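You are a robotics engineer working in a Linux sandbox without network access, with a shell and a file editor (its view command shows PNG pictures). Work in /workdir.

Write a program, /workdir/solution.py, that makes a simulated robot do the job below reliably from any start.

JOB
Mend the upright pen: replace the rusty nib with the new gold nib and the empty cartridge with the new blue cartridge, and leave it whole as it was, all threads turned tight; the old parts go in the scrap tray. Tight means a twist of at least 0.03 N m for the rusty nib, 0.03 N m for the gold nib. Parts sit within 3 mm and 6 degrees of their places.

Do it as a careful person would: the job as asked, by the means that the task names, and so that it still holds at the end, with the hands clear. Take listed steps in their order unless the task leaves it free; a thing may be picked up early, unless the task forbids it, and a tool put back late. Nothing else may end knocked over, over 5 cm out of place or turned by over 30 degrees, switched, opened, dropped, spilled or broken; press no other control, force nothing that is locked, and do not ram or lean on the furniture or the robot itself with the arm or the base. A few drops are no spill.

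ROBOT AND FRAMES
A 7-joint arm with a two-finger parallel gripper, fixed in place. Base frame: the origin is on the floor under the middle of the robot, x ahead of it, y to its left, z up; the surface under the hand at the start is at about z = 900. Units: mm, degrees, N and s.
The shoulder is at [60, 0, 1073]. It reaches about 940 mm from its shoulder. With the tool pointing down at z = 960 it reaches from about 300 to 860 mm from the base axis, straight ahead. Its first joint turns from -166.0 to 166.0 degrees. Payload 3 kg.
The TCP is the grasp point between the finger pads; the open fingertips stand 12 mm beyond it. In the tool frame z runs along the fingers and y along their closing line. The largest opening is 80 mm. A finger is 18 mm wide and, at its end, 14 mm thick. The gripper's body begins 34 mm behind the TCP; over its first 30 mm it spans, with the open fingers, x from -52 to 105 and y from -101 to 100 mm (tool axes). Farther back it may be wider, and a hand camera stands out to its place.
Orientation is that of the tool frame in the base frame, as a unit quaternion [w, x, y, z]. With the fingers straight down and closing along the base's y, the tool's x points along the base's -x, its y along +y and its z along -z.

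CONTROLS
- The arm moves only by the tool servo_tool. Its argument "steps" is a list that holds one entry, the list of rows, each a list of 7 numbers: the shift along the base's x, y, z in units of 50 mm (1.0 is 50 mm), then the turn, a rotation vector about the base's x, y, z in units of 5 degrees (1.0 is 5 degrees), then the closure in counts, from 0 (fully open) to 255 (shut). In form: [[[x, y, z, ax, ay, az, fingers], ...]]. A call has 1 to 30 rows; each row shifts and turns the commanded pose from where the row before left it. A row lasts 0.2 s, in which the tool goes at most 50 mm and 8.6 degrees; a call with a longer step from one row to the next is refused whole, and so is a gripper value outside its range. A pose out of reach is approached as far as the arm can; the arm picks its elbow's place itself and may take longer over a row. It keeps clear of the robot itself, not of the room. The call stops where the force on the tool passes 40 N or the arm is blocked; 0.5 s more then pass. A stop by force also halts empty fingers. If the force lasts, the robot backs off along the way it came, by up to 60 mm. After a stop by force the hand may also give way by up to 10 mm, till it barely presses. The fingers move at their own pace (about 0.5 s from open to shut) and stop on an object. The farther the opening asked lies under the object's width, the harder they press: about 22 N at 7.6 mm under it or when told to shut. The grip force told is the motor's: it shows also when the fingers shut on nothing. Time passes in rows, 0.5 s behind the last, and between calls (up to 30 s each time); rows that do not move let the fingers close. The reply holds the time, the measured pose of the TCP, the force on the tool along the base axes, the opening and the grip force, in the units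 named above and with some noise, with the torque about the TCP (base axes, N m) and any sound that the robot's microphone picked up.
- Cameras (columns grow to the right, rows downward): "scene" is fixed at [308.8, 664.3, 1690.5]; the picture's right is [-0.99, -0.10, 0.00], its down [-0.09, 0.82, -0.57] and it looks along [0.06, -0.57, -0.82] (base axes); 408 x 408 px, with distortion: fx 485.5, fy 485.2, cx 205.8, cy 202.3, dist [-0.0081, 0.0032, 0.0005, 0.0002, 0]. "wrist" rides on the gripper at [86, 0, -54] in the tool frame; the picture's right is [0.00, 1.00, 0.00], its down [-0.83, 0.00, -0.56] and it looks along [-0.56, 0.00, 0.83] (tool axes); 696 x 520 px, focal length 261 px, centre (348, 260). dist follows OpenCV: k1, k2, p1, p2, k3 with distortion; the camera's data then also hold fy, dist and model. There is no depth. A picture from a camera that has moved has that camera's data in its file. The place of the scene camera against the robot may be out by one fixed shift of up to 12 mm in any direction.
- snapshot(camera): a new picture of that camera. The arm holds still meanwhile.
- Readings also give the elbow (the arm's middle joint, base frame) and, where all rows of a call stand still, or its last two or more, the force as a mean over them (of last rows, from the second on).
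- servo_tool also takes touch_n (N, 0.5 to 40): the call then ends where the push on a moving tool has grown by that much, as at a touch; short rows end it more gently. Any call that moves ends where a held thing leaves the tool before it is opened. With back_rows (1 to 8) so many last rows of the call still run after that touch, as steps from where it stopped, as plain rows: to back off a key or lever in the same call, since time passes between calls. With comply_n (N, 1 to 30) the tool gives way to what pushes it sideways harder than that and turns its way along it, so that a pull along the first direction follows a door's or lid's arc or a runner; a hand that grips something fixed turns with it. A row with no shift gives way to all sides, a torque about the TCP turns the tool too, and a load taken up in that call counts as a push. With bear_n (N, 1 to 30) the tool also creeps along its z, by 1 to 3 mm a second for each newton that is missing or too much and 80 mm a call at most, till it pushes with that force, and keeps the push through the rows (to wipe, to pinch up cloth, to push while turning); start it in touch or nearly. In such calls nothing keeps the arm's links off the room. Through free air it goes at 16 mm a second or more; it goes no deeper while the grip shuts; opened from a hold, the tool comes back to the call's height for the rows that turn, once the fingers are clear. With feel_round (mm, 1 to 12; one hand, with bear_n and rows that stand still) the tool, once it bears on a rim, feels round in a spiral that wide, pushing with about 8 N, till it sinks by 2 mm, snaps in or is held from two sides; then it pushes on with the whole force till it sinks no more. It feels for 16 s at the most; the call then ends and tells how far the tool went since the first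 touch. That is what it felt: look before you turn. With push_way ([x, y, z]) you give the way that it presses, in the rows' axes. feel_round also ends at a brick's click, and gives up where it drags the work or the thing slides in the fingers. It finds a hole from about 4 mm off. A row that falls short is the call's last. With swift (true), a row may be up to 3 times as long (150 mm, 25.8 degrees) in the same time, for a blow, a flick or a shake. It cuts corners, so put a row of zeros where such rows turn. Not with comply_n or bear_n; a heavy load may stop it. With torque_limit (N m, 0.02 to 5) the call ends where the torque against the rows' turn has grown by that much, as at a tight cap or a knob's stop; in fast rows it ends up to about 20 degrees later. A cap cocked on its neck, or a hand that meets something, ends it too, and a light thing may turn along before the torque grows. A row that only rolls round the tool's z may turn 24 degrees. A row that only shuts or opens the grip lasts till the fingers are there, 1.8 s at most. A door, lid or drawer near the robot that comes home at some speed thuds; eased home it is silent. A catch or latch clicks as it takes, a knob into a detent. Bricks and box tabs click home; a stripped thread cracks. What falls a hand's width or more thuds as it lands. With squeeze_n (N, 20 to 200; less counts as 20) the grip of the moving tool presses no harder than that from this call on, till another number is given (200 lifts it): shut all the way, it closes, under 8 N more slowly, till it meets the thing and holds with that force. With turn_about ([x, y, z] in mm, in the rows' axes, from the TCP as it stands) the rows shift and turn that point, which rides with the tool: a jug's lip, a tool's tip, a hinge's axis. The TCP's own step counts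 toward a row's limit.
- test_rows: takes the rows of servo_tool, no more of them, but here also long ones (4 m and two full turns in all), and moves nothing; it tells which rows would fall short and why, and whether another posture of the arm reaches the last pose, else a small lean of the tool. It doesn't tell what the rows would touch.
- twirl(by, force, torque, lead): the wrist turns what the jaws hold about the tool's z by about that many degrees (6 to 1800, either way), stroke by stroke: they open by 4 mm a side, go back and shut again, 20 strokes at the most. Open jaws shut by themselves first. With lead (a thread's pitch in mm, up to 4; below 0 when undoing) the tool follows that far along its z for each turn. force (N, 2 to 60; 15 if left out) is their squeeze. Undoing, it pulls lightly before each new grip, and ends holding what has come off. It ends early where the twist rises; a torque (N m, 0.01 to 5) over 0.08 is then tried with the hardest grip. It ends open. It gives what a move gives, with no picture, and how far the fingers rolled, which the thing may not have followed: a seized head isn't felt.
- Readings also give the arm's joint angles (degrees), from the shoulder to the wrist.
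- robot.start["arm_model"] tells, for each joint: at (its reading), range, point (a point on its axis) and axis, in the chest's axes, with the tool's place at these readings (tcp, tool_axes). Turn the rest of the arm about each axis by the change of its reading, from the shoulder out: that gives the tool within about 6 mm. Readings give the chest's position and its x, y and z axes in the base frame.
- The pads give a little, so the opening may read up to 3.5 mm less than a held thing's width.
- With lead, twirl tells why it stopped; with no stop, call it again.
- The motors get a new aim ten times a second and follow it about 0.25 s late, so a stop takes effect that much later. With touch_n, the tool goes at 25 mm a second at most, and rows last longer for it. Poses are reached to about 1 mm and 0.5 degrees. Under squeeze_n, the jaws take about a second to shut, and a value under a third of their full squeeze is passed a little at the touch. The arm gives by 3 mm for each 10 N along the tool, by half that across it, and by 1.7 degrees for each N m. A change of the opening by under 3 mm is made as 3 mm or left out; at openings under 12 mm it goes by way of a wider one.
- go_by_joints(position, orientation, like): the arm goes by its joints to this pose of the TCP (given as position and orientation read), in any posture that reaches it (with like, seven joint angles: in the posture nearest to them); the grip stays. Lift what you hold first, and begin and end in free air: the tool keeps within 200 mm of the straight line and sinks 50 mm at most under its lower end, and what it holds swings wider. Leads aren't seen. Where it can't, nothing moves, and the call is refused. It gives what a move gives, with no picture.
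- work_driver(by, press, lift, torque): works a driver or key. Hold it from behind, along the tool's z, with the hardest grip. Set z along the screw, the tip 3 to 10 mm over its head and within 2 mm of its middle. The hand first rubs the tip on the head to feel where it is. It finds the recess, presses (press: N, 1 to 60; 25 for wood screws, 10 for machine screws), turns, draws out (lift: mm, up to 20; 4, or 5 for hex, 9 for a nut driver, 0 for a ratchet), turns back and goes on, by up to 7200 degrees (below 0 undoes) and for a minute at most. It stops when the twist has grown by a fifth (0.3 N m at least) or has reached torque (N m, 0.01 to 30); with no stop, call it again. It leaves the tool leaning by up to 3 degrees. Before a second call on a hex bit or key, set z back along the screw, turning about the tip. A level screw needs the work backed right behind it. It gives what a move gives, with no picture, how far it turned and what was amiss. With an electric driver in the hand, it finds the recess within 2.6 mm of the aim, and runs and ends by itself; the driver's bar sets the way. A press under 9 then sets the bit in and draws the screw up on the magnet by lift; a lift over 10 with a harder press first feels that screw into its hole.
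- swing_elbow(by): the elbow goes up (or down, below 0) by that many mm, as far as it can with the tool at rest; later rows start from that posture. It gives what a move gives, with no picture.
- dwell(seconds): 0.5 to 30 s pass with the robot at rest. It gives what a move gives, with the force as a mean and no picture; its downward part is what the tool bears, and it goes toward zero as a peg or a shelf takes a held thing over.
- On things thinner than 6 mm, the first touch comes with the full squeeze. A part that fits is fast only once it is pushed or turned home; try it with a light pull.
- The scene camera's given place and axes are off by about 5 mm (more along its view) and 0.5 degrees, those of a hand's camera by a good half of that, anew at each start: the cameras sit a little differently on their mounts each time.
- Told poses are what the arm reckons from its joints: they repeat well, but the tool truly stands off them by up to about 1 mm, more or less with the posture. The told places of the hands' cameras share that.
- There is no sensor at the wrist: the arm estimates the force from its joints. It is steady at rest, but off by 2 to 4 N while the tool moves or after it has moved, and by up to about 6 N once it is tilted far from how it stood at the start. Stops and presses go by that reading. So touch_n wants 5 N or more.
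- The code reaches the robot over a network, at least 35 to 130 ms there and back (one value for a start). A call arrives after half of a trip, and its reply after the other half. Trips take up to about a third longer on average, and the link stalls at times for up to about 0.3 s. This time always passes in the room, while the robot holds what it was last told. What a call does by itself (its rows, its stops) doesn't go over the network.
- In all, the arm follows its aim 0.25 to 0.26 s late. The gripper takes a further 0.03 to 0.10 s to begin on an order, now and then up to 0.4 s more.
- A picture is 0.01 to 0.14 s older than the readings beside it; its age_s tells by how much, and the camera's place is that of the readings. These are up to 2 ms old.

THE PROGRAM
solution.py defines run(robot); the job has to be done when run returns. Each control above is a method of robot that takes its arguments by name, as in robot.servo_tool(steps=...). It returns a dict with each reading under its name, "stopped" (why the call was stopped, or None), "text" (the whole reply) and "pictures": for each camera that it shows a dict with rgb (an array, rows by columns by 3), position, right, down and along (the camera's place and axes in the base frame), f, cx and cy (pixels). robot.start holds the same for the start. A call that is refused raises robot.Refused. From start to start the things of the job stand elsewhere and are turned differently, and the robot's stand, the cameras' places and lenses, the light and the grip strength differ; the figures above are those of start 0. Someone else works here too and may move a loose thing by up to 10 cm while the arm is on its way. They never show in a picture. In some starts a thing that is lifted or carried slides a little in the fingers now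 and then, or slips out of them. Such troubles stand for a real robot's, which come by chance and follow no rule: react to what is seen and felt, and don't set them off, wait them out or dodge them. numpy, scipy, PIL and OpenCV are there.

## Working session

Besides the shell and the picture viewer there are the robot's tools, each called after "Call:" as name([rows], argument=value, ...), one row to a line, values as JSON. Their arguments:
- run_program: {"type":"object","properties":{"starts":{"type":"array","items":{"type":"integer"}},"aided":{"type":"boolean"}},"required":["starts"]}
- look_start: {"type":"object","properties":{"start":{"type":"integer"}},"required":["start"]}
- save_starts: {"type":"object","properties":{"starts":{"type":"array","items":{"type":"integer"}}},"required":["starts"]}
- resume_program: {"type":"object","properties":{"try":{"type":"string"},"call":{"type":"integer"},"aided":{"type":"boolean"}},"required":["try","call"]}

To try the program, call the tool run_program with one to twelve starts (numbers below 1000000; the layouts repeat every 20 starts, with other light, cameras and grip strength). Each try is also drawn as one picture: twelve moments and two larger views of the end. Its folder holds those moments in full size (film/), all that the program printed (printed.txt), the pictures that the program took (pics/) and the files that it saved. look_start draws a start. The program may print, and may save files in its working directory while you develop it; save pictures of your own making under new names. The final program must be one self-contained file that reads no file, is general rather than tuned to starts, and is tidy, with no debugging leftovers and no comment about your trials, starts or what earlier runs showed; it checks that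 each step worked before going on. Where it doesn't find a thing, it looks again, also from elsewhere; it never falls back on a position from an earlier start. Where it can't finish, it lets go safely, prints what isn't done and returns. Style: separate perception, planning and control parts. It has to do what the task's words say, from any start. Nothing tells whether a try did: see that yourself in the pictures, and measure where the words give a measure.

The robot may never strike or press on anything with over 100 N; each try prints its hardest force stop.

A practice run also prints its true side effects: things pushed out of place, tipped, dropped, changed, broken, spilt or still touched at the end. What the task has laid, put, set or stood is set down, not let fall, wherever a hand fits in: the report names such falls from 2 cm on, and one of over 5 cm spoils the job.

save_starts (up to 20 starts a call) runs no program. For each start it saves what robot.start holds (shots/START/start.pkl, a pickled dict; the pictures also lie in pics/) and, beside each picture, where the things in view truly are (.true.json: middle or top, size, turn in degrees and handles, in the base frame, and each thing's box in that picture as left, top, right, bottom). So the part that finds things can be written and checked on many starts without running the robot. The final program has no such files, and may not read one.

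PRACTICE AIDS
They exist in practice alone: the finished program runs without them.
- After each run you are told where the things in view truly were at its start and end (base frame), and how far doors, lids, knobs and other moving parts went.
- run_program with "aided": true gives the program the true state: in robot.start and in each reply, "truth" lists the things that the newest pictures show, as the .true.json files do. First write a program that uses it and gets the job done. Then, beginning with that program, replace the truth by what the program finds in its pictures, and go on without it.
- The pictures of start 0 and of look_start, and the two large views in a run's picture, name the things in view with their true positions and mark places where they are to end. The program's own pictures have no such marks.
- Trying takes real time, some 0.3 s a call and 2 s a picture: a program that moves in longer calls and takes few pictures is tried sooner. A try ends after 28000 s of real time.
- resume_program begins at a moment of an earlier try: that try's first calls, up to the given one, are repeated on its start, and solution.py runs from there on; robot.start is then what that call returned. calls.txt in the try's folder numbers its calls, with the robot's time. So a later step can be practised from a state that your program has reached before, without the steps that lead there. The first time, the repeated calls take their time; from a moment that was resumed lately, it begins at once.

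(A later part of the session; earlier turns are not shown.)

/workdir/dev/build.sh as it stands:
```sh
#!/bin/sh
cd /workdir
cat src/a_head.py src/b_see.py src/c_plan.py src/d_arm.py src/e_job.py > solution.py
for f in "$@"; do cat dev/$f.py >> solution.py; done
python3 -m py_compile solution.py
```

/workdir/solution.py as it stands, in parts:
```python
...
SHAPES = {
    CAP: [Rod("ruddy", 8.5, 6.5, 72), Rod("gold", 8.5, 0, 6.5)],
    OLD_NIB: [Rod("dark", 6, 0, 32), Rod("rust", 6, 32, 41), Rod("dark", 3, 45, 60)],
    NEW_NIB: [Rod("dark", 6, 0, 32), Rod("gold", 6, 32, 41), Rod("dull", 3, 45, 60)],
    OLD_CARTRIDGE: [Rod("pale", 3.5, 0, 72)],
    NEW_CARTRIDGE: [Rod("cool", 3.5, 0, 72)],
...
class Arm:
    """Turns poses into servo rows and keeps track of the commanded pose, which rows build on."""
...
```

View /tmp/f.png

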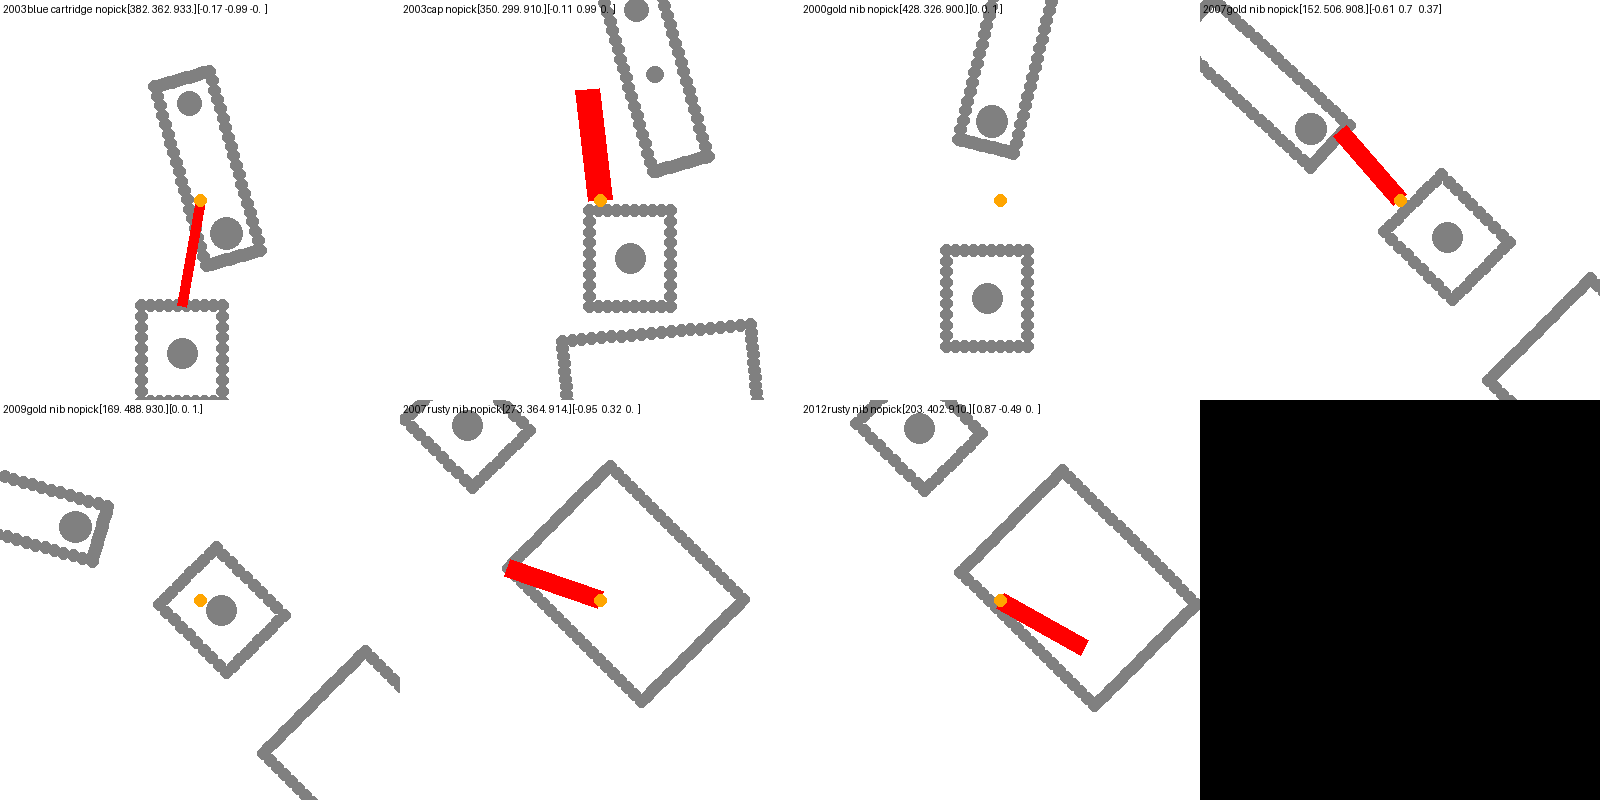

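```bash
cd /workdir && cat dev/trace.py && cat dev/sumry.py && cat > dev/inj.py <<'EOF'

_run0 = run
def run(robot):
    rng = np.random.default_rng(int(robot.start['position'][0]*10+robot.start['position'][1]*100+INJ_SEED) % 9999)
    todo = {p: int(rng.integers(0, 2)) for p in SHAPES if p.name in INJ_PARTS}
    follow0 = Arm.follow
    def follow(self, poses, rest=0, **options):
        p = self.held
        if p in todo and len(poses) >= 6 and not options and min(q[0][2] for q in poses) > 1040 and self.pos[2] > 1040:
            if todo[p] > 0:
                todo[p] -= 1
            else:
                del todo[p]
                k = int(rng.integers(1, len(poses) - 2))
                follow0(self, poses[:k])
                self.held = None; self.closure = 110
                follow0(self, poses[k:k + 2], rest=2)
                self.closure = 255; self.held = p
                print('INJ', p.name, self.pos.round())
                return follow0(self, [], rest=4)
        return follow0(self, poses, rest, **options)
    Arm.follow = follow
    for name in ('find_loose', 'plan_righting', 'move_over', 'shove', 'take_standing'):
        def wrap(f, name):
            def g(self, part, *a):
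                r = f(self, part, *a)
                if name == 'find_loose': print(' ', name, r[0].round(), r[1].round(2))
                elif name == 'plan_righting': print(' ', name, r and [np.round(x).tolist() for x in (*r[0], *r[2])])
                else: print(' ', name, r)
                return r
            return g
        setattr(Job, name, wrap(getattr(Job, name), name))
    _run0(robot)
EOF
cat > dev/icfg.py <<'EOF'

INJ_SEED = 0
INJ_PARTS = ('cap', 'rusty nib', 'empty cartridge', 'blue cartridge', 'gold nib')
EOF
sh dev/build.sh icfg inj trace && tail -5 solution.py
```

```text
# ======== development tracing (never part of the final program) ========
import pickle, traceback
_run = run
LOG = open('trace.txt', 'w')
SHOTS = []
NAMES = ('pen cap', 'pen barrel', 'rusty nib', 'empty cartridge', 'gold nib', 'blue cartridge', 'spares block', 'scrap tray')
def log(*a):
    print(*a, file=LOG); LOG.flush()
def fmt(v):
    if isinstance(v, Part): return v.name
    if isinstance(v, np.ndarray): return str(np.round(v, 1).tolist()) if v.size <= 6 else 'arr'
    if isinstance(v, (float, np.floating)): return '%.2f' % v
    if isinstance(v, (list, tuple)): return '[' + ','.join(fmt(x) for x in v[:6]) + ']'
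    if isinstance(v, Fit): return 'Fit%s lean %.1f share %.2f' % (fmt(v.places), np.degrees(np.linalg.norm(v.slope)), v.share)
    if isinstance(v, (View, Rod)): return type(v).__name__[0]
    return str(v)
def run(robot):
    state = dict(n=0, depth=0, last={}, job=None)
    class R:
        Refused = robot.Refused
        start = robot.start
        def __getattr__(s, k):
            f = getattr(robot, k)
            def g(**kw):
                r = f(**kw); state["n"] += 1
                pad = '  ' * state['depth'] + '#%d ' % state['n']
                if k == 'snapshot':
                    j = state['job']; ch = []
                    for t in r.get('truth', []):
                        if t['name'] in NAMES and 'centre' in t:
                            d = ([int(c) for c in t['centre']], t.get('yaw'), t.get('tilt'))
                            if state['last'].get(t['name']) != d: ch.append('%s %s y%s t%s' % (t['name'], *d)); state['last'][t['name']] = d
                    for t in r.get('truth', []):
                        if j.arm.held and j.arm.held.name in t['name'] and 'centre' in t and t['name'] in NAMES:
                            d = (np.array(t['centre']) - j.arm.pos) @ j.arm.rot
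                            ch.append('HELD %s x%.1f y%.1f slid%.1f t%s' % (j.arm.held.name, d[0], d[1], d[2] + j.arm.held.length / 2 - j.arm.held.hang, t.get('tilt')))
                    log(pad + 'snap', fmt(j.arm.pos), '; '.join(ch))
                    SHOTS.append(dict(n=state['n'], pic={a: b for a, b in list(r['pictures'].values())[0].items() if a != 'rgb'}, truth=r.get('truth'), pos=j.arm.pos, rot=j.arm.rot, width=j.arm.width, mount=j.mount.copy(), held=j.arm.held and j.arm.held.name, hang=j.hang, pen=j.pen))
                elif k == 'test_rows':
                    if 'would' in r['text']: log(pad + 'test', r['text'][:110])
                else:
                    extra = [l for l in r['text'].split('\n') if not l.startswith(('t:', 'position', 'orientation', 'wrist_', 'width', 'grip_f', 'joint', 'elbow', 'chest', 'mean', 'stops so'))]
                    log(pad + k[:5], 't', r['t'], r['position'], 'F', r.get('mean force', r['wrist_force']), 'w', r['width'], *[e[:60] for e in extra])
                return r
            return g
    def wrap(owner, name):
        f = getattr(owner, name) if isinstance(owner, type) else owner[name]
        def g(*a, **kw):
            if owner is Job: state['job'] = a[0]
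            log('  ' * state['depth'] + '>', name, *[fmt(x) for x in a[owner is Job:]][:6]) if owner is Job and name not in ('band',) else None
            state['depth'] += 1
            try: r = f(*a, **kw)
            finally: state['depth'] -= 1
            if r is not None or owner is not Job: log('  ' * state['depth'] + '<', name, fmt(r))
            return r
        setattr(owner, name, g) if isinstance(owner, type) else owner.__setitem__(name, g)
    for n, f in list(vars(Job).items()):
        if callable(f) and n not in ('__init__', 'seat', 'seat_look', 'obstacles', 'look', 'look_from', 'look_round', 'look_twice', 'holds', 'easy_yaw', 'check_held', 'measure_held', 'standing', 'tray_spot', 'block_looks', 'put_down_plans', 'reaches', 'spot_loose'): wrap(Job, n)
    for n in [n for n in globals() if n.startswith('spot_')] + ['fit_rods', 'choose_yaw']: wrap(globals(), n)
    try: _run(R())
    except Exception: traceback.print_exc(limit=-3); traceback.print_exc(file=LOG)
    pickle.dump(SHOTS, open('shots.pkl', 'wb'))
import sys,re,glob,pickle,numpy as np
for d in sorted(sum([glob.glob(f'/workdir/runs/{a}_start*') for a in sys.argv[1:]],[])):
    T=open(d+'/trace.txt').read(); P=' / '.join(l[:60] for l in open(d+'/printed.txt').read().strip().split('\n')[-3:]).replace('The pen is mended.','OK')
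    def sec(a,b):
        m=re.search(r'^> %s.*?(?=^> %s|\Z)'%(a,b),T,re.S|re.M); return m.group(0) if m else ''
    park=sec('take_cap_off','unscrew')
    hops=['%d/%df'%(park.count('> lower '),park.count('since the first'))]+[sec(a,b).count('> lower ') for a,b in (('fit_new','screw_new'),('screw_new','put_cap'),('put_cap','stand_clear'))]
    tw=' '.join('%d%s'%(float(a),'!' if 'twist' in b else '?' if 'stopped' in b else '') for a,b in re.findall(r'fingers rolled: (\S+)(.*)',T))
    feet=re.findall(r'< spot_foot (\S+)',T)
    print(d.split('_start')[-1],P,'| strokes',sec('unscrew_old_nib','pull_old').count('> lean'),'pulls',park.count('> lean'),sec('pull_old','fit_new').count('> lean'),'tries',*hops,'| tw',tw,'| feet',*[f[:-3] or f for f in feet],'| trued',len(re.findall(r'< measure_barrel \[',T)),'press',T.count('> push_down')-2,'refind',T.count('> find_block')-1,'trays',T.count('> find_tray')-5,'miss',T.count('< grip False'),*re.findall(r'heard: (\w+)',T),'t',re.findall(r' t (\d+)\.',T)[-1])
        if callable(f) and n not in ('__init__', 'seat', 'seat_look', 'obstacles', 'look', 'look_from', 'look_round', 'look_twice', 'holds', 'easy_yaw', 'check_held', 'measure_held', 'standing', 'tray_spot', 'block_looks', 'put_down_plans', 'reaches', 'spot_loose'): wrap(Job, n)
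    for n in [n for n in globals() if n.startswith('spot_')] + ['fit_rods', 'choose_yaw']: wrap(globals(), n)
    try: _run(R())
    except Exception: traceback.print_exc(limit=-3); traceback.print_exc(file=LOG)
    pickle.dump(SHOTS, open('shots.pkl', 'wb'))
```

```bash
cd /workdir && sed -i "s/'put_down_plans', /'lying_plans', 'standing_plans', /" dev/trace.py && sh dev/build.sh icfg inj trace
```

```text
(no output)
```

Call:
run_program(starts=[2000,2003,2005,2007,2008,2009], aided=true)

```text
start 2000: the program ran to its end; ended at 789 s after 415 calls; force stops 0; side effects: pen nib old was dropped, not set down; picture: runs/061_start2000/film.png
truly, at the start (base frame, mm): blue cartridge middle [434.0, 422.0, 941.0], turned -104.0 degrees; gold nib middle [445.0, 466.0, 957.0], turned -104.0 degrees; pen cap middle [419.0, 260.0, 1017.0], turned -90.0 degrees; scrap tray top [420.0, 110.0, 904.0], turned -90.0 degrees; scrap tray middle [420.0, 110.0, 909.0], turned -90.0 degrees; pen barrel middle [420.0, 260.0, 943.0], turned -90.0 degrees; hot foil press lever middle [793.0, 23.0, 1222.0], turned to -0.0 degrees (shut 0.0, open 65.0); blank jotter middle [600.0, -35.0, 903.0], turned -91.0 degrees
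truly, at the end (base frame, mm): blue cartridge middle [421.0, 260.0, 962.0], turned -153.0 degrees; gold nib middle [433.0, 362.0, 963.0], turned -151.0 degrees; pen cap middle [421.0, 378.0, 955.0], turned -122.0 degrees; rusty nib middle [410.0, 124.0, 910.0], turned 38.0 degrees; empty cartridge middle [422.0, 90.0, 908.0], turned 95.0 degrees; scrap tray top [421.0, 110.0, 904.0], turned -90.0 degrees; pen barrel middle [420.0, 260.0, 943.0], turned -117.0 degrees; spares block middle [434.0, 422.0, 915.0], turned -104.0 degrees; blank jotter middle [600.0, 345.0, 903.0], turned -94.0 degrees; blank jotter middle [600.0, 450.0, 903.0], turned -87.0 degrees; scrap tray middle [421.0, 110.0, 909.0], turned -90.0 degrees; maker bench drawer one middle [447.0, 235.0, 750.0], slid to 0.0 (shut 0.0, open 331.0); hot foil press power switch middle [820.0, 320.0, 986.0], turned to -45.0 degrees (shut -45.0, open 45.0); hot foil press ram middle [805.0, 130.0, 1086.0], slid to -0.0 (shut 0.0, open 36.0)
truly, parts that move: hot foil press lever turns from 0 (shut) to 65 (open) degrees: -0 at the start, -0 to -0 on the way, -0 at the end; maker bench drawer one slides from 0 (shut) to 331 (open) mm: 0 at the start, 0 to 0 on the way, 0 at the end; hot foil press ram slides from 0 (shut) to 36 (open) mm: -0 at the start, -0 to -0 on the way, -0 at the end; hot foil press power switch turns from -45 (shut) to 45 (open) degrees: -45 at the start, -45 to -45 on the way, -45 at the end; hot foil press die slides from 0 (shut) to 18 (open) mm: -0 at the start, -0 to -0 on the way, -0 at the end; hot foil press table slides from 0 (shut) to 130 (open) mm: 0 at the start, 0 to 0 on the way, 0 at the end; maker bench drawer two slides from 0 (shut) to 331 (open) mm: 0 at the start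, 0 to 0 on the way, 0 at the end
INJ cap [ 419.  260. 1102.]
Looking again: the cap slipped out of the fingers.
  find_loose [420. 259. 978.] [0. 0. 1.]
  take_standing True
INJ rusty nib [ 415.  121. 1065.]
Looking again: the rusty nib slipped out of the fingers.
  find_loose [322. 148. 904.] [-0.42  0.91  0.  ]
  plan_righting [115.0, 0, [308.0, 179.0, 909.0], -52.0, 0.0, [417.0, 129.0, 915.0]]
  move_over True
INJ empty cartridge [ 419.  229. 1084.]
Looking again: the empty cartridge slipped out of the fingers.
  find_loose [366. 198. 905.] [ 0.97 -0.24  0.  ]
  plan_righting None
  shove None
  find_loose [381. 195. 903.] [ 0.98 -0.2   0.03]
  plan_righting None
  shove None
  find_loose [383. 194. 905.] [ 0.98 -0.19  0.  ]
  plan_righting None
  shove None
  find_loose [439. 186. 905.] [ 0.99 -0.16  0.  ]
  plan_righting [-9.0, 0, [498.0, 176.0, 913.0], 185.0, 0.0, [399.0, 88.0, 915.0]]
  move_over True
INJ blue cartridge [ 419.  260. 1075.]
Looking again: the blue cartridge slipped out of the fingers.
  find_loose [420. 259. 972.] [0. 0. 1.]
  take_standing True
INJ gold nib [ 428.  329. 1064.]
Looking again: the gold nib slipped out of the fingers.
  find_loose [433. 362. 930.] [0. 0. 1.]
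  take_standing False
  plan_righting None
Stopped: the hand has no room where the gold nib lies. Not done: screwing the gold nib tight, putting the cap on.

start 2003: the program ran to its end; ended at 94 s after 53 calls; force stops 0; side effects: none; picture: runs/061_start2003/film.png
truly, at the start (base frame, mm): blue cartridge middle [387.0, 383.0, 941.0], turned -74.0 degrees; gold nib middle [375.0, 426.0, 957.0], turned -74.0 degrees; pen cap middle [369.0, 260.0, 1017.0], turned -90.0 degrees; scrap tray top [392.0, 163.0, 904.0], turned -175.0 degrees; pen barrel middle [370.0, 260.0, 943.0], turned -90.0 degrees; spares block middle [387.0, 383.0, 915.0], turned -74.0 degrees; scrap tray middle [392.0, 163.0, 909.0], turned -175.0 degrees; blank jotter middle [550.0, 345.0, 903.0], turned -94.0 degrees
truly, at the end (base frame, mm): blue cartridge middle [387.0, 382.0, 941.0], turned -71.0 degrees; gold nib middle [375.0, 426.0, 957.0], turned -74.0 degrees; pen cap middle [356.0, 335.0, 908.0], turned -169.0 degrees; rusty nib middle [370.0, 260.0, 1008.0], turned -98.0 degrees; scrap tray top [392.0, 163.0, 904.0], turned -175.0 degrees; pen barrel middle [370.0, 259.0, 943.0], turned -98.0 degrees; spares block middle [387.0, 383.0, 915.0], turned -74.0 degrees; scrap tray middle [392.0, 163.0, 909.0], turned -175.0 degrees; blank jotter middle [550.0, 345.0, 903.0], turned -94.0 degrees; blank jotter middle [550.0, 450.0, 903.0], turned -87.0 degrees; maker bench drawer one middle [397.0, 235.0, 750.0], slid to 0.0 (shut 0.0, open 331.0); hot foil press power switch middle [770.0, 320.0, 986.0], turned to -45.0 degrees (shut -45.0, open 45.0)
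truly, parts that move: maker bench drawer one slides from 0 (shut) to 331 (open) mm: 0 at the start, 0 to 0 on the way, 0 at the end; hot foil press ram slides from 0 (shut) to 36 (open) mm: -0 at the start, -0 to -0 on the way, -0 at the end; hot foil press power switch turns from -45 (shut) to 45 (open) degrees: -45 at the start, -45 to -45 on the way, -45 at the end; hot foil press die slides from 0 (shut) to 18 (open) mm: -0 at the start, -0 to -0 on the way, -0 at the end; hot foil press table slides from 0 (shut) to 130 (open) mm: 0 at the start, 0 to 0 on the way, 0 at the end
INJ cap [ 393.  318. 1115.]
Looking again: the cap slipped out of the fingers.
  find_loose [363. 297. 910.] [-0.2   0.98  0.  ]
  plan_righting None
Stopped: the hand has no room where the cap lies. Not done: taking the cap off, scrapping the rusty nib, scrapping the empty cartridge, fitting the blue cartridge, screwing the gold nib tight, putting the cap on.

start 2005: the program ran to its end; ended at 1057 s after 522 calls; force stops 0; side effects: pen nib old was dropped, not set down; picture: runs/061_start2005/film.png
truly, at the start (base frame, mm): blue cartridge middle [341.0, 334.0, 941.0], turned -90.0 degrees; gold nib middle [342.0, 379.0, 957.0], turned -90.0 degrees; pen cap middle [469.0, 210.0, 1017.0], turned -90.0 degrees; scrap tray top [470.0, 60.0, 904.0], turned -90.0 degrees; pen barrel middle [470.0, 210.0, 943.0], turned -90.0 degrees; spares block middle [341.0, 334.0, 915.0], turned -90.0 degrees; scrap tray middle [470.0, 60.0, 909.0], turned -90.0 degrees; blank jotter middle [650.0, 295.0, 903.0], turned -94.0 degrees; blank jotter middle [650.0, 400.0, 903.0], turned -87.0 degrees
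truly, at the end (base frame, mm): blue cartridge middle [351.0, 257.0, 904.0], turned 82.0 degrees; gold nib middle [341.0, 377.0, 957.0], turned -93.0 degrees; pen cap middle [338.0, 288.0, 955.0], turned 137.0 degrees; rusty nib middle [472.0, 135.0, 906.0], turned 81.0 degrees; empty cartridge middle [471.0, 38.0, 908.0], turned -4.0 degrees; scrap tray top [470.0, 60.0, 904.0], turned -90.0 degrees; spares block middle [339.0, 332.0, 915.0], turned -93.0 degrees; pen barrel middle [470.0, 210.0, 943.0], turned -68.0 degrees; scrap tray middle [470.0, 60.0, 909.0], turned -90.0 degrees; blank jotter middle [650.0, 295.0, 903.0], turned -94.0 degrees; blank jotter middle [650.0, 400.0, 903.0], turned -87.0 degrees
truly, parts that move: maker bench drawer one slides from 0 (shut) to 331 (open) mm: 0 at the start, 0 to 0 on the way, 0 at the end; hot foil press power switch turns from -45 (shut) to 45 (open) degrees: -45 at the start, -45 to -45 on the way, -45 at the end; hot foil press die slides from 0 (shut) to 18 (open) mm: -0 at the start, -0 to -0 on the way, -0 at the end; hot foil press table slides from 0 (shut) to 130 (open) mm: 0 at the start, 0 to 0 on the way, 0 at the end; hot foil press ram slides from 0 (shut) to 36 (open) mm: -0 at the start, -0 to -0 on the way, -0 at the end; maker bench drawer two slides from 0 (shut) to 331 (open) mm: 0 at the start, 0 to 0 on the way, 0 at the end
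INJ cap [ 399.  253. 1115.]
Looking again: the cap slipped out of the fingers.
  find_loose [389. 224. 910.] [-0.1  -0.99  0.  ]
  plan_righting [84.0, -15, [384.0, 174.0, 914.0], 248.0, 75.0, [340.0, 306.0, 980.0]]
  move_over True
  find_loose [361. 119. 910.] [0.11 0.99 0.  ]
  plan_righting [-51.0, -20, [365.0, 151.0, 915.0], 248.0, 70.0, [340.0, 305.0, 962.0]]
  move_over True
  find_loose [344. 311. 930.] [0. 0. 1.]
  take_standing True
INJ rusty nib [ 470.  156. 1064.]
Looking again: the rusty nib slipped out of the fingers.
  find_loose [501. 152. 905.] [-1.    0.05  0.  ]
  plan_righting None
  shove None
  find_loose [514. 151. 904.] [-1.    0.05  0.  ]
  plan_righting None
  shove None
  find_loose [507. 152. 905.] [-1.    0.04  0.  ]
  plan_righting None
  shove None
  find_loose [496. 152. 905.] [-1.    0.05  0.  ]
  plan_righting None
  shove None
  find_loose [508. 151. 905.] [-1.    0.04  0.  ]
  plan_righting None
  shove None
  find_loose [492. 152. 904.] [-1.    0.03  0.  ]
  plan_righting None
  shove None
  find_loose [510. 151. 904.] [-1.    0.03  0.  ]
  plan_righting None
  shove None
Not done: scrapping the rusty nib, since the rusty nib could not be taken up again.
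INJ empty cartridge [ 469.  180. 1083.]
Looking again: the empty cartridge slipped out of the fingers.
  find_loose [320. 254. 903.] [ 0.94 -0.35 -0.  ]
  plan_righting [-6.0, 15, [377.0, 233.0, 913.0], 87.0, 15.0, [472.0, 66.0, 917.0]]
  move_over True
Looking again: the blue cartridge slipped out of the fingers.
  find_loose [372. 142. 903.] [0.96 0.27 0.  ]
  plan_righting [196.0, 0, [424.0, 157.0, 911.0], 149.0, 90.0, [321.0, 336.0, 984.0]]
INJ blue cartridge [ 350.  285. 1088.]
Looking again: the blue cartridge slipped out of the fingers.
  find_loose [316. 260. 904.] [ 0.99 -0.12  0.  ]
  plan_righting None
Stopped: the hand has no room where the blue cartridge lies. Not done: fitting the blue cartridge, screwing the gold nib tight, putting the cap on.

start 2007: the program ran to its end; ended at 889 s after 468 calls; force stops 0; side effects: pen barrel was pushed out of place; pen nib is still touched; picture: runs/061_start2007/film.png
truly, at the start (base frame, mm): blue cartridge middle [60.0, 584.0, 941.0], turned -43.0 degrees; gold nib middle [27.0, 615.0, 957.0], turned -43.0 degrees; pen cap middle [183.0, 480.0, 1017.0], turned -45.0 degrees; scrap tray top [290.0, 375.0, 904.0], turned -45.0 degrees; pen barrel middle [184.0, 481.0, 943.0], turned -45.0 degrees; spares block middle [60.0, 584.0, 915.0], turned -43.0 degrees; scrap tray middle [290.0, 375.0, 909.0], turned -45.0 degrees
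truly, at the end (base frame, mm): gold nib middle [296.0, 373.0, 1136.0], turned -79.0 degrees; pen cap middle [93.0, 552.0, 955.0], turned 5.0 degrees; rusty nib middle [281.0, 331.0, 910.0], turned -138.0 degrees; empty cartridge middle [306.0, 355.0, 908.0], turned -107.0 degrees; scrap tray top [290.0, 375.0, 904.0], turned -45.0 degrees; pen barrel middle [297.0, 373.0, 1068.0], turned 66.0 degrees; scrap tray middle [290.0, 375.0, 909.0], turned -45.0 degrees; blank jotter middle [520.0, 400.0, 903.0], turned -46.0 degrees; blank jotter middle [251.0, 668.0, 903.0], turned -49.0 degrees; spares block middle [60.0, 585.0, 915.0], turned -43.0 degrees; hot foil press ram middle [548.0, 661.0, 1086.0], slid to -0.0 (shut 0.0, open 36.0); hot foil press die middle [548.0, 661.0, 969.0], slid to -0.0 (shut 0.0, open 18.0); hot foil press table middle [543.0, 656.0, 921.0], slid to 0.0 (shut 0.0, open 130.0)
truly, parts that move: maker bench drawer one slides from 0 (shut) to 331 (open) mm: 0 at the start, 0 to 0 on the way, 0 at the end; hot foil press power switch turns from -45 (shut) to 45 (open) degrees: -45 at the start, -45 to -45 on the way, -45 at the end; hot foil press die slides from 0 (shut) to 18 (open) mm: -0 at the start, -0 to -0 on the way, -0 at the end; hot foil press table slides from 0 (shut) to 130 (open) mm: 0 at the start, 0 to 0 on the way, 0 at the end; hot foil press ram slides from 0 (shut) to 36 (open) mm: -0 at the start, -0 to -0 on the way, -0 at the end
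INJ cap [ 154.  506. 1115.]
Looking again: the cap slipped out of the fingers.
  find_loose [137. 489. 908.] [-0.53  0.67  0.52]
  plan_righting [114.0, 20, [117.0, 515.0, 932.0], 180.0, -38.0, [296.0, 373.0, 945.0]]
  move_over True
  find_loose [291. 375. 900.] [0. 0. 1.]
  take_standing True
INJ rusty nib [ 269.  387. 1064.]
Looking again: the rusty nib slipped out of the fingers.
  find_loose [271. 387. 900.] [0. 0. 1.]
  take_standing False
  plan_righting [-15.0, 0, [271.0, 387.0, 939.0], -18.0, 0.0, [288.0, 373.0, 943.0]]
  move_over True
INJ empty cartridge [ 256.  410. 1084.]
Looking again: the empty cartridge slipped out of the fingers.
  find_loose [221. 445. 910.] [0. 0. 1.]
  take_standing False
  plan_righting [-30.0, 0, [221.0, 445.0, 978.0], 225.0, 0.0, [69.0, 594.0, 998.0]]
  move_over True
  find_loose [ 69. 595. 930.] [0. 0. 1.]
  take_standing True
INJ blue cartridge [ 183.  482. 1075.]
Looking again: the blue cartridge slipped out of the fingers.
  find_loose [183. 483. 976.] [-0.12  0.11  0.99]
  plan_righting [136.0, 0, [176.0, 490.0, 1043.0], -9.0, -9.0, [50.0, 575.0, 998.0]]
  move_over True
  find_loose [ 49. 574. 930.] [0. 0. 1.]
  take_standing True
INJ gold nib [ 184.  481. 1065.]
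Looking again: the gold nib slipped out of the fingers.
  find_loose [184. 482. 975.] [0. 0. 1.]
  take_standing True
Stopped: the barrel does not stand in its stand. Not done: screwing the gold nib tight, putting the cap on.
The gold nib could not be laid down: the hand has no room at the scrap tray.

start 2008: the program ran to its end; ended at 766 s after 423 calls; force stops 0; side effects: none; picture: runs/061_start2008/film.png
truly, at the start (base frame, mm): blue cartridge middle [56.0, 557.0, 941.0], turned -43.0 degrees; gold nib middle [23.0, 587.0, 957.0], turned -43.0 degrees; pen cap middle [183.0, 551.0, 1017.0], turned -45.0 degrees; scrap tray top [290.0, 445.0, 904.0], turned -45.0 degrees; scrap tray middle [290.0, 445.0, 909.0], turned -45.0 degrees; pen barrel middle [184.0, 552.0, 943.0], turned -45.0 degrees; blank jotter middle [520.0, 470.0, 903.0], turned -46.0 degrees; hot foil press lever middle [615.0, 647.0, 1222.0], turned to -0.0 degrees (shut 0.0, open 65.0); spares block middle [56.0, 557.0, 915.0], turned -43.0 degrees; hot foil press ram middle [548.0, 732.0, 1086.0], slid to -0.0 (shut 0.0, open 36.0)
truly, at the end (base frame, mm): pen cap middle [183.0, 551.0, 1017.0], turned -50.0 degrees; rusty nib middle [272.0, 449.0, 910.0], turned -132.0 degrees; empty cartridge middle [286.0, 426.0, 918.0], turned -80.0 degrees; scrap tray top [287.0, 442.0, 904.0], turned -45.0 degrees; pen barrel middle [184.0, 552.0, 943.0], turned -23.0 degrees; spares block middle [56.0, 556.0, 915.0], turned -43.0 degrees; scrap tray middle [287.0, 442.0, 909.0], turned -45.0 degrees; blank jotter middle [251.0, 739.0, 903.0], turned -49.0 degrees; blank jotter middle [177.0, 813.0, 903.0], turned -42.0 degrees; maker bench drawer one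 middle [220.0, 553.0, 750.0], slid to 0.0 (shut 0.0, open 331.0); hot foil press ram middle [548.0, 732.0, 1086.0], slid to -0.0 (shut 0.0, open 36.0); blank jotter middle [520.0, 470.0, 903.0], turned -46.0 degrees; hot foil press power switch middle [424.0, 877.0, 986.0], turned to -45.0 degrees (shut -45.0, open 45.0); hot foil press die middle [548.0, 732.0, 969.0], slid to -0.0 (shut 0.0, open 18.0)
truly, parts that move: hot foil press lever turns from 0 (shut) to 65 (open) degrees: -0 at the start, -0 to -0 on the way, -0 at the end; hot foil press ram slides from 0 (shut) to 36 (open) mm: -0 at the start, -0 to -0 on the way, -0 at the end; maker bench drawer one slides from 0 (shut) to 331 (open) mm: 0 at the start, 0 to 0 on the way, 0 at the end; hot foil press power switch turns from -45 (shut) to 45 (open) degrees: -45 at the start, -45 to -45 on the way, -45 at the end; hot foil press die slides from 0 (shut) to 18 (open) mm: -0 at the start, -0 to -0 on the way, -0 at the end; hot foil press table slides from 0 (shut) to 130 (open) mm: 0 at the start, 0 to 0 on the way, 0 at the end; maker bench drawer two slides from 0 (shut) to 331 (open) mm: 0 at the start, 0 to 0 on the way, 0 at the end
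INJ cap [ 184.  552. 1092.]
Looking again: the cap slipped out of the fingers.
  find_loose [184. 552. 980.] [0. 0. 1.]
  take_standing True
INJ rusty nib [ 219.  515. 1063.]
Looking again: the rusty nib slipped out of the fingers.
  find_loose [296. 555. 907.] [-0.7  -0.72  0.  ]
  plan_righting [226.0, 0, [289.0, 548.0, 912.0], 136.0, 0.0, [294.0, 440.0, 915.0]]
  move_over True
INJ empty cartridge [ 282.  443. 1083.]
Looking again: the empty cartridge slipped out of the fingers.
  find_loose [314. 449. 931.] [-0.73 -0.59 -0.34]
  plan_righting None
INJ blue cartridge [ 183.  552. 1076.]
Looking again: the blue cartridge slipped out of the fingers.
  find_loose [183. 553. 974.] [0. 0. 1.]
  take_standing True
INJ gold nib [  60.  579. 1065.]
Looking again: the gold nib slipped out of the fingers.
  find_loose [ 35. 583. 930.] [0. 0. 1.]
  take_standing True
The pen is mended.

start 2009: the program ran to its end; ended at 580 s after 253 calls; force stops 0; side effects: none; picture: runs/061_start2009/film.png
truly, at the start (base frame, mm): blue cartridge middle [43.0, 549.0, 941.0], turned -16.0 degrees; gold nib middle [0.0, 561.0, 957.0], turned -16.0 degrees; pen cap middle [183.0, 480.0, 1017.0], turned -45.0 degrees; scrap tray top [290.0, 375.0, 904.0], turned -45.0 degrees; spares block middle [43.0, 549.0, 915.0], turned -16.0 degrees; pen barrel middle [184.0, 481.0, 943.0], turned -45.0 degrees
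truly, at the end (base frame, mm): blue cartridge middle [42.0, 549.0, 941.0], turned -16.0 degrees; pen cap middle [311.0, 356.0, 912.0], turned -42.0 degrees; rusty nib middle [184.0, 480.0, 1008.0], turned -45.0 degrees; scrap tray top [286.0, 379.0, 904.0], turned -44.0 degrees; scrap tray middle [286.0, 379.0, 909.0], turned -44.0 degrees; pen barrel middle [184.0, 480.0, 943.0], turned -45.0 degrees; blank jotter middle [520.0, 400.0, 903.0], turned -46.0 degrees; spares block middle [42.0, 549.0, 915.0], turned -16.0 degrees; blank jotter middle [251.0, 668.0, 903.0], turned -49.0 degrees; hot foil press ram middle [548.0, 661.0, 1086.0], slid to -0.0 (shut 0.0, open 36.0); padded envelope middle [615.0, 269.0, 903.0], turned -43.0 degrees; hot foil press die middle [548.0, 661.0, 969.0], slid to -0.0 (shut 0.0, open 18.0); hot foil press table middle [543.0, 656.0, 921.0], slid to 0.0 (shut 0.0, open 130.0)
truly, parts that move: maker bench drawer one slides from 0 (shut) to 331 (open) mm: 0 at the start, 0 to 0 on the way, 0 at the end; hot foil press power switch turns from -45 (shut) to 45 (open) degrees: -45 at the start, -45 to -45 on the way, -45 at the end; hot foil press die slides from 0 (shut) to 18 (open) mm: -0 at the start, -0 to -0 on the way, -0 at the end; hot foil press table slides from 0 (shut) to 130 (open) mm: 0 at the start, 0 to 0 on the way, 0 at the end; hot foil press ram slides from 0 (shut) to 36 (open) mm: -0 at the start, -0 to -0 on the way, -0 at the end
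INJ cap [ 116.  521. 1115.]
Looking again: the cap slipped out of the fingers.
  find_loose [114. 545. 907.] [ 0.66 -0.58  0.48]
  plan_righting [169.0, 10, [128.0, 534.0, 921.0], 229.0, -23.0, [285.0, 359.0, 916.0]]
  move_over True
  find_loose [273. 346. 913.] [0.65 0.76 0.  ]
  plan_righting [49.0, 0, [306.0, 384.0, 915.0], 49.0, 0.0, [303.0, 380.0, 915.0]]
  move_over True
  find_loose [268. 344. 913.] [0.66 0.75 0.  ]
  plan_righting [49.0, 0, [301.0, 381.0, 916.0], 49.0, 0.0, [303.0, 380.0, 915.0]]
  move_over True
  find_loose [267. 345. 914.] [0.66 0.75 0.  ]
  plan_righting [49.0, 0, [300.0, 383.0, 916.0], 49.0, 0.0, [303.0, 380.0, 915.0]]
  move_over True
  find_loose [263. 349. 913.] [0.67 0.74 0.  ]
  plan_righting [48.0, 0, [296.0, 386.0, 916.0], 49.0, 0.0, [303.0, 380.0, 915.0]]
  move_over True
  find_loose [268. 343. 913.] [0.67 0.74 0.  ]
  plan_righting [228.0, 0, [301.0, 380.0, 916.0], 49.0, 0.0, [286.0, 360.0, 915.0]]
  move_over True
  find_loose [330. 389. 912.] [-0.66 -0.75  0.  ]
  plan_righting [49.0, 0, [297.0, 351.0, 915.0], 49.0, 0.0, [286.0, 360.0, 915.0]]
  move_over False
Stopped: the cap could not be taken up again. Not done: taking the cap off, scrapping the rusty nib, scrapping the empty cartridge, fitting the blue cartridge, screwing the gold nib tight, putting the cap on.
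```

```bash
cd /workdir && python3 dev/sumry.py 061; grep -n "take_from_block blue" -A42 runs/061_start2005/trace.txt | cut -c1-190 | tail -30; echo ------; grep -n "> shove" -A22 runs/061_start2005/trace.txt | head -50 | cut -c1-170
```

```text
2000   take_standing False /   plan_righting None / Stopped: the hand has no room where the gold nib lies. Not d | strokes 5 pulls 1 1 tries 1/0f 1 0 0 | tw  | feet 48 67 | trued 1 press -1 refind 0 trays -1 miss 0 pop thud thud t 789
2003   find_loose [363. 297. 910.] [-0.2   0.98  0.  ] /   plan_righting None / Stopped: the hand has no room where the cap lies. Not done:  | strokes 0 pulls 1 0 tries 0/0f 0 0 0 | tw  | feet | trued 0 press -2 refind 0 trays -4 miss 0 pop thud t 93
2005   find_loose [316. 260. 904.] [ 0.99 -0.12  0.  ] /   plan_righting None / Stopped: the hand has no room where the blue cartridge lies. | strokes 5 pulls 1 1 tries 2/2f 0 0 0 | tw  | feet 48 55 | trued 0 press -2 refind 0 trays -2 miss 0 pop thud thud thud thud t 1056
2007   take_standing True / Stopped: the barrel does not stand in its stand. Not done: s / The gold nib could not be laid down: the hand has no room at | strokes 5 pulls 1 1 tries 1/1f 1 0 0 | tw  | feet 46 58 30 30 | trued 1 press -1 refind 0 trays 1 miss 2 pop thud thud thud t 888
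2008   find_loose [ 35. 583. 930.] [0. 0. 1.] /   take_standing True / OK | strokes 5 pulls 1 1 tries 1/1f 1 1 3 | tw 45 16! | feet 49 65 32 48 | trued 0 press 2 refind 0 trays -2 miss 0 pop thud thud snap t 766
2009   plan_righting [49.0, 0, [297.0, 351.0, 915.0], 49.0, 0.0,  /   move_over False / Stopped: the cap could not be taken up again. Not done: taki | strokes 0 pulls 1 0 tries 0/0f 0 0 0 | tw  | feet | trued 0 press -2 refind 0 trays -4 miss 0 pop thud t 579
679-      #471 servo t 953.4 [340.2, 331.5, 964.6] F [-0.6, -0.5, 0.7] w 21.0
680-      #472 servo t 955.0 [340.1, 331.5, 964.6] F [-0.63, -0.43, 0.71] w 6.5
681-    < grip True
682-  > carry blue cartridge <function Job.fit_new_cartridge.<locals>.<lambda> at 0x7f1c4e93b420>
683-    > lift blue cartridge
684-      #473 servo t 957.5 [340.0, 331.2, 1074.7] F [0.6, -0.1, -0.8] w 7.2
685-    > lower_onto_pen 86.03 966.00
686-      > measure_barrel 86.03
687-        #474 servo t 960.3 [452.4, 226.3, 1074.3] F [-1.4, 0.3, -0.9] w 0.0 heard: thud stopped in row 11: the held thing left the tool; the command
688-    > retrieve blue cartridge
689-      > find_loose blue cartridge [452.4, 226.3, 1074.3]
690-        #475 servo t 964.1 [452.5, 226.5, 1125.0] F [0.09, 0.13, -0.78] w 0.0
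691-        #476 snap [452.5, 226.5, 1125.0] blue cartridge [406, 152, 904] y-74.0 t90
692-        #477 servo t 967.9 [452.5, 226.4, 1125.2] F [-0.21, -0.11, -0.53] w 0.0
693-        #478 snap [452.5, 226.4, 1125.2] 
694-        #479 servo t 971.8 [452.5, 226.7, 1125.2] F [-0.28, 0.53, 0.3] w 0.0
695-        #480 snap [452.5, 226.7, 1125.2] 
696-        #481 servo t 975.7 [451.8, 226.2, 1124.8] F [-0.61, 0.18, -0.25] w 0.0
697-        #482 snap [451.8, 226.2, 1124.8] 
698-        < spot_part [[442.0, 160.9, 901.3],[-1.0, -0.3, 0.0]]
699-        #483 servo t 979.2 [407.0, 150.9, 1064.8] F [-1.22, -0.38, -0.53] w 0.0
700-        #484 snap [407.0, 150.9, 1064.8] 
701-        #485 servo t 983.2 [407.3, 151.2, 1064.9] F [-0.61, -0.67, -0.38] w 0.0
702-        #486 snap [407.3, 151.2, 1064.9] 
703-        #487 servo t 987.1 [407.3, 151.0, 1064.8] F [-0.15, -1.17, 0.01] w 0.0
704-        #488 snap [407.3, 151.0, 1064.8] 
705-        #489 servo t 991.0 [407.1, 151.1, 1064.9] F [-0.63, -0.99, 0.16] w 0.0
706-        #490 snap [407.1, 151.1, 1064.9] 
707-        < spot_part [[372.4, 142.0, 902.7],[1.0, 0.3, 0.0]]
708-      < find_loose [[372.4, 142.0, 902.7],[1.0, 0.3, 0.0],[V,V,V,V]]
------
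339:        > shove rusty nib [500.8, 151.9, 904.6] [-1.0, 0.1, 0.0]
340-          #222 servo t 444.5 [467.5, 153.6, 1063.8] F [-0.24, -0.8, -2.39] w 0.0
341-          > sink 86.93 0 [413.6, 150.6, 913.8] 8
342-            #223 servo t 448.9 [413.5, 150.3, 1063.9] F [0.65, 0.34, -0.41] w 0.0
343-            #224 servo t 454.8 [413.7, 151.0, 931.7] F [-0.7, -0.8, -0.1] w 0.0
344-            #225 servo t 456.0 [413.4, 150.0, 932.9] F [0.0, -0.4, -0.9] w 0.0
345-            #226 servo t 458.5 [413.8, 150.3, 913.1] F [0.7, -1.0, 0.4] w 0.0
346-          #227 servo t 459.9 [433.9, 149.4, 912.7] F [-0.2, 0.9, 0.1] w 0.0
347-          #228 servo t 463.1 [433.8, 149.5, 1063.7] F [-0.5, 0.1, -1.2] w 0.0
348-          #229 servo t 464.2 [433.9, 149.6, 1063.6] F [-0.59, 0.2, -1.3] w 26.0
349-        > find_loose rusty nib [433.9, 149.6, 1063.6]
350-          #230 servo t 469.0 [433.8, 149.2, 1123.7] F [-0.58, -0.32, -0.91] w 26.0
351-          #231 snap [433.8, 149.2, 1123.7] rusty nib [480, 153, 906] y-93.0 t90
352-          #232 servo t 472.8 [433.4, 148.8, 1123.4] F [-0.89, -0.13, -0.89] w 26.0
353-          #233 snap [433.4, 148.8, 1123.4] 
354-          #234 servo t 476.7 [433.6, 149.2, 1124.0] F [-0.33, 0.34, 0.97] w 26.0
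355-          #235 snap [433.6, 149.2, 1124.0] 
356-          #236 servo t 480.6 [433.6, 149.4, 1123.8] F [-1.33, -0.37, -0.64] w 26.0
357-          #237 snap [433.6, 149.4, 1123.8] 
358-          < spot_part [[514.3, 151.4, 903.7],[-1.0, 0.0, 0.0]]
359-          #238 servo t 484.2 [481.6, 152.8, 1063.2] F [-1.92, -0.31, 0.21] w 26.0
360-          #239 snap [481.6, 152.8, 1063.2] 
361-          #240 servo t 488.2 [482.0, 152.2, 1063.5] F [-1.07, -0.17, -1.82] w 26.0
--
370:        > shove rusty nib [513.5, 151.4, 904.3] [-1.0, 0.0, 0.0]
371-          #247 servo t 499.1 [482.0, 152.5, 1063.0] F [-1.7, -0.28, 0.41] w 0.0
372-          > sink -2.82 0 [535.5, 150.3, 913.8] 8
373-            #248 servo t 505.7 [536.3, 149.6, 1063.5] F [-1.2, -0.73, -1.48] w 0.0
374-            #249 servo t 511.7 [536.4, 149.9, 931.6] F [-1.6, 0.8, 0.7] w 0.0
375-            #250 servo t 512.6 [535.4, 150.5, 932.6] F [-1.5, 0.3, 0.1] w 0.0
376-            #251 servo t 513.6 [535.5, 150.2, 933.7] F [-1.4, 0.4, -0.2] w 0.0
377-            #252 servo t 516.2 [536.1, 149.8, 913.4] F [-0.2, -0.7, -0.9] w 0.0
378-          #253 servo t 517.8 [515.7, 151.1, 913.4] F [0.1, -0.1, -1.0] w 0.0
379-          #254 servo t 521.0 [516.0, 150.6, 1064.6] F [-0.6, -1.0, -1.8] w 0.0
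380-          #255 servo t 522.1 [516.1, 150.6, 1064.5] F [-0.54, -0.88, -1.82] w 26.0
381-        > find_loose rusty nib [516.1, 150.6, 1064.5]
382-          #256 servo t 525.7 [516.6, 149.7, 1124.1] F [-0.2, -0.9, -1.55] w 26.0
383-          #257 snap [516.6, 149.7, 1124.1] rusty nib [474, 154, 906] y-93.0 t90
384-          #258 servo t 529.6 [516.7, 149.8, 1124.4] F [-1.44, -0.67, -1.0] w 26.0
385-          #259 snap [516.7, 149.8, 1124.4] 
386-          #260 servo t 533.5 [517.1, 149.7, 1124.3] F [-0.75, -0.98, -0.8] w 26.0
387-          #261 snap [517.1, 149.7, 1124.3] 
388-          #262 servo t 537.3 [516.8, 150.2, 1124.0] F [-0.69, -0.22, 0.15] w 26.0
389-          #263 snap [516.8, 150.2, 1124.0] 
390-          < spot_part [[507.4, 151.7, 902.7],[-1.0, 0.0, 0.0]]
391-          #264 servo t 540.9 [476.3, 152.4, 1064.3] F [-1.46, -0.62, -0.08] w 26.0
392-          #265 snap [476.3, 152.4, 1064.3] 
--
402:        > shove rusty nib [506.7, 151.8, 905.0] [-1.0, 0.0, 0.0]
403-          #273 servo t 555.7 [475.3, 152.7, 1063.9] F [-0.67, 0.72, -0.78] w 0.0
```

```bash
cd /workdir && grep -n "> move_over cap" -A34 runs/061_start2005/trace.txt | head -38 | cut -c1-190; echo -----; grep -n "> move_over blue" -A30 runs/061_start2005/trace.txt | cut -c1-190; echo ----; grep -n "test " runs/061_start2009/trace.txt | cut -c1-200 | head -20
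```

```text
92:      > move_over cap [84.00,-15,[383.6, 174.2, 914.3]] 27.00 [247.75,75.00,[340.3, 305.6, 980.0]]
93-        #56 servo t 96.7 [384.3, 186.2, 1068.1] F [-0.78, -0.17, -0.38] w 27.0
94-        > sink 84.00 -15 [383.6, 174.2, 914.3] 12
95-          #57 servo t 102.3 [382.6, 174.5, 1067.7] F [0.77, -0.94, 0.39] w 27.0
96-          #58 servo t 108.3 [382.9, 174.9, 933.2] F [0.1, -1.2, -0.1] w 27.0
97-          #59 servo t 109.2 [382.9, 174.9, 933.4] F [0.0, -1.2, -0.1] w 27.0
98-          #60 servo t 110.2 [383.6, 174.6, 934.9] F [-0.1, -1.1, -1.1] w 27.0
99-          #61 servo t 112.8 [383.8, 173.7, 914.8] F [0.5, -1.6, -0.7] w 27.0
100-        #62 servo t 114.3 [383.7, 173.7, 914.8] F [0.27, -1.71, -0.6] w 17.8
101-        #63 servo t 118.7 [382.9, 173.7, 1138.8] F [0.4, -1.2, -1.3] w 17.8
102-        > sink 247.75 75.00 [340.3, 305.6, 972.0] 6
103-          #64 servo t 125.3 [339.1, 306.1, 1138.4] F [1.9, -1.1, -1.2] w 17.8
104-          #65 servo t 127.0 [339.3, 306.3, 1138.7] F [-0.1, -1.06, -1.17] w 17.8
105-          #66 servo t 128.2 [341.0, 306.7, 1130.4] F [0.4, -0.8, -2.4] w 17.8 out of reach, approached as far as the arm can: row 3 (row 3
106-        > release cap
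107-          #67 servo t 129.4 [341.0, 306.7, 1130.4] F [0.51, -0.9, -2.25] w 46.8 heard: thud
108-        #68 servo t 130.2 [342.3, 306.3, 1127.2] F [0.9, -1.0, -2.4] w 46.8 out of reach, approached as far as the arm can: row 1 (row 1
109-      < move_over True
110-      > find_loose cap [342.3, 306.3, 1127.2]
111-        #69 servo t 133.9 [341.8, 306.6, 1128.3] F [-0.24, -0.62, -0.79] w 46.8
112-        #70 snap [341.8, 306.6, 1128.3] pen cap [365, 157, 908] y174.0 t90
113-        #71 servo t 137.8 [341.9, 306.4, 1128.5] F [-0.74, -0.4, -0.15] w 46.8
114-        #72 snap [341.9, 306.4, 1128.5] 
115-        #73 servo t 141.8 [341.5, 306.5, 1128.3] F [-0.97, 0.33, 0.04] w 46.8
116-        #74 snap [341.5, 306.5, 1128.3] 
117-        #75 servo t 145.6 [341.6, 306.6, 1128.9] F [-0.68, -0.29, 0.13] w 46.8
118-        #76 snap [341.6, 306.6, 1128.9] 
119-        < spot_part [[369.8, 197.4, 907.2],[-0.1, -1.0, 0.0]]
120-        #77 servo t 150.2 [364.7, 160.6, 1068.2] F [0.37, -0.47, -1.09] w 46.8
121-        #78 snap [364.7, 160.6, 1068.2] 
122-        #79 servo t 154.0 [364.8, 160.8, 1068.4] F [0.49, -0.6, -1.18] w 46.8
123-        #80 snap [364.8, 160.8, 1068.4] 
124-        #81 servo t 157.9 [364.8, 160.7, 1068.0] F [-0.77, -0.87, -0.84] w 46.8
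125-        #82 snap [364.8, 160.7, 1068.0] 
126-        #83 servo t 161.8 [365.7, 160.4, 1068.1] F [-0.11, 0.05, -0.79] w 46.8
--
132:      > move_over cap [-51.15,-20,[364.6, 150.8, 914.8]] 52.04 [247.75,70.00,[340.1, 305.2, 962.0]]
133-        #87 servo t 165.7 [365.6, 160.4, 1068.1] F [-0.06, 0.21, -0.83] w 51.8
-----
711:      > move_over blue cartridge [195.74,0,[424.3, 156.6, 910.5]] 17.00 [148.78,90.00,[320.5, 335.7, 984.0]]
712-        #493 servo t 994.6 [407.1, 151.1, 1064.9] F [-0.79, -0.88, 0.11] w 17.0
713-        > sink 195.74 0 [424.3, 156.6, 910.5] 12
714-          #494 servo t 1001.3 [421.3, 156.7, 1065.4] F [-1.3, -0.2, 0.9] w 17.0
715-          #495 servo t 1003.3 [423.8, 157.5, 1065.5] F [-1.23, -0.76, 0.17] w 17.0
716-          #496 servo t 1009.2 [424.0, 158.0, 930.2] F [-0.7, 0.4, 0.5] w 17.0
717-          #497 servo t 1010.2 [423.4, 156.9, 930.2] F [-0.6, 0.5, 0.4] w 17.0
718-          #498 servo t 1011.2 [424.6, 156.4, 930.3] F [-1.0, 0.9, 0.1] w 17.0
719-          #499 servo t 1013.7 [424.3, 156.5, 912.5] F [-1.6, -1.0, 6.4] w 16.9
720-        #500 servo t 1015.3 [424.7, 156.5, 912.5] F [-0.74, -1.03, 6.89] w 6.0
721-        #501 servo t 1018.9 [424.2, 156.1, 1087.3] F [0.1, 1.2, -0.7] w 6.0
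722-        > sink 148.78 90.00 [320.5, 335.7, 976.0] 6
723-          #502 servo t 1020.4 [379.7, 233.4, 1087.4] F [-1.0, -1.2, -0.7] w 6.0
724-          #503 servo t 1021.8 [350.2, 284.9, 1087.6] F [-1.23, -0.76, -0.52] w 46.0 heard: thud
725-          #504 servo t 1023.4 [350.2, 284.8, 1087.5] F [-1.05, -1.29, -0.64] w 0.0
726-    > retrieve blue cartridge
727-      > find_loose blue cartridge [350.2, 284.8, 1087.5]
728-        #505 servo t 1026.5 [350.2, 284.7, 1125.2] F [-0.66, -0.62, -0.26] w 0.0
729-        #506 snap [350.2, 284.7, 1125.2] blue cartridge [351, 257, 904] y82.0 t90; rusty nib [472, 135, 906] y81.0 t90; empty cartridge [471, 38, 908] y-4.0 t90
730-        #507 servo t 1030.4 [351.0, 284.6, 1125.3] F [-0.53, -1.59, -0.51] w 0.0
731-        #508 snap [351.0, 284.6, 1125.3] 
732-        #509 servo t 1034.3 [350.5, 284.7, 1125.5] F [-0.34, -0.1, 0.03] w 0.0
733-        #510 snap [350.5, 284.7, 1125.5] 
734-        #511 servo t 1038.1 [350.6, 284.8, 1125.3] F [-1.1, -1.28, -0.65] w 0.0
735-        #512 snap [350.6, 284.8, 1125.3] 
736-        < spot_part [[315.5, 260.8, 901.7],[1.0, -0.1, 0.0]]
737-        #513 servo t 1041.4 [351.6, 255.4, 1065.5] F [-0.43, 0.33, 0.11] w 0.0
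738-        #514 snap [351.6, 255.4, 1065.5] 
739-        #515 servo t 1045.3 [351.3, 255.8, 1065.0] F [0.02, -1.48, 0.44] w 0.0
740-        #516 snap [351.3, 255.8, 1065.0] 
741-        #517 servo t 1049.2 [351.7, 255.9, 1065.5] F [-1.23, -0.95, -0.07] w 0.0
----
```

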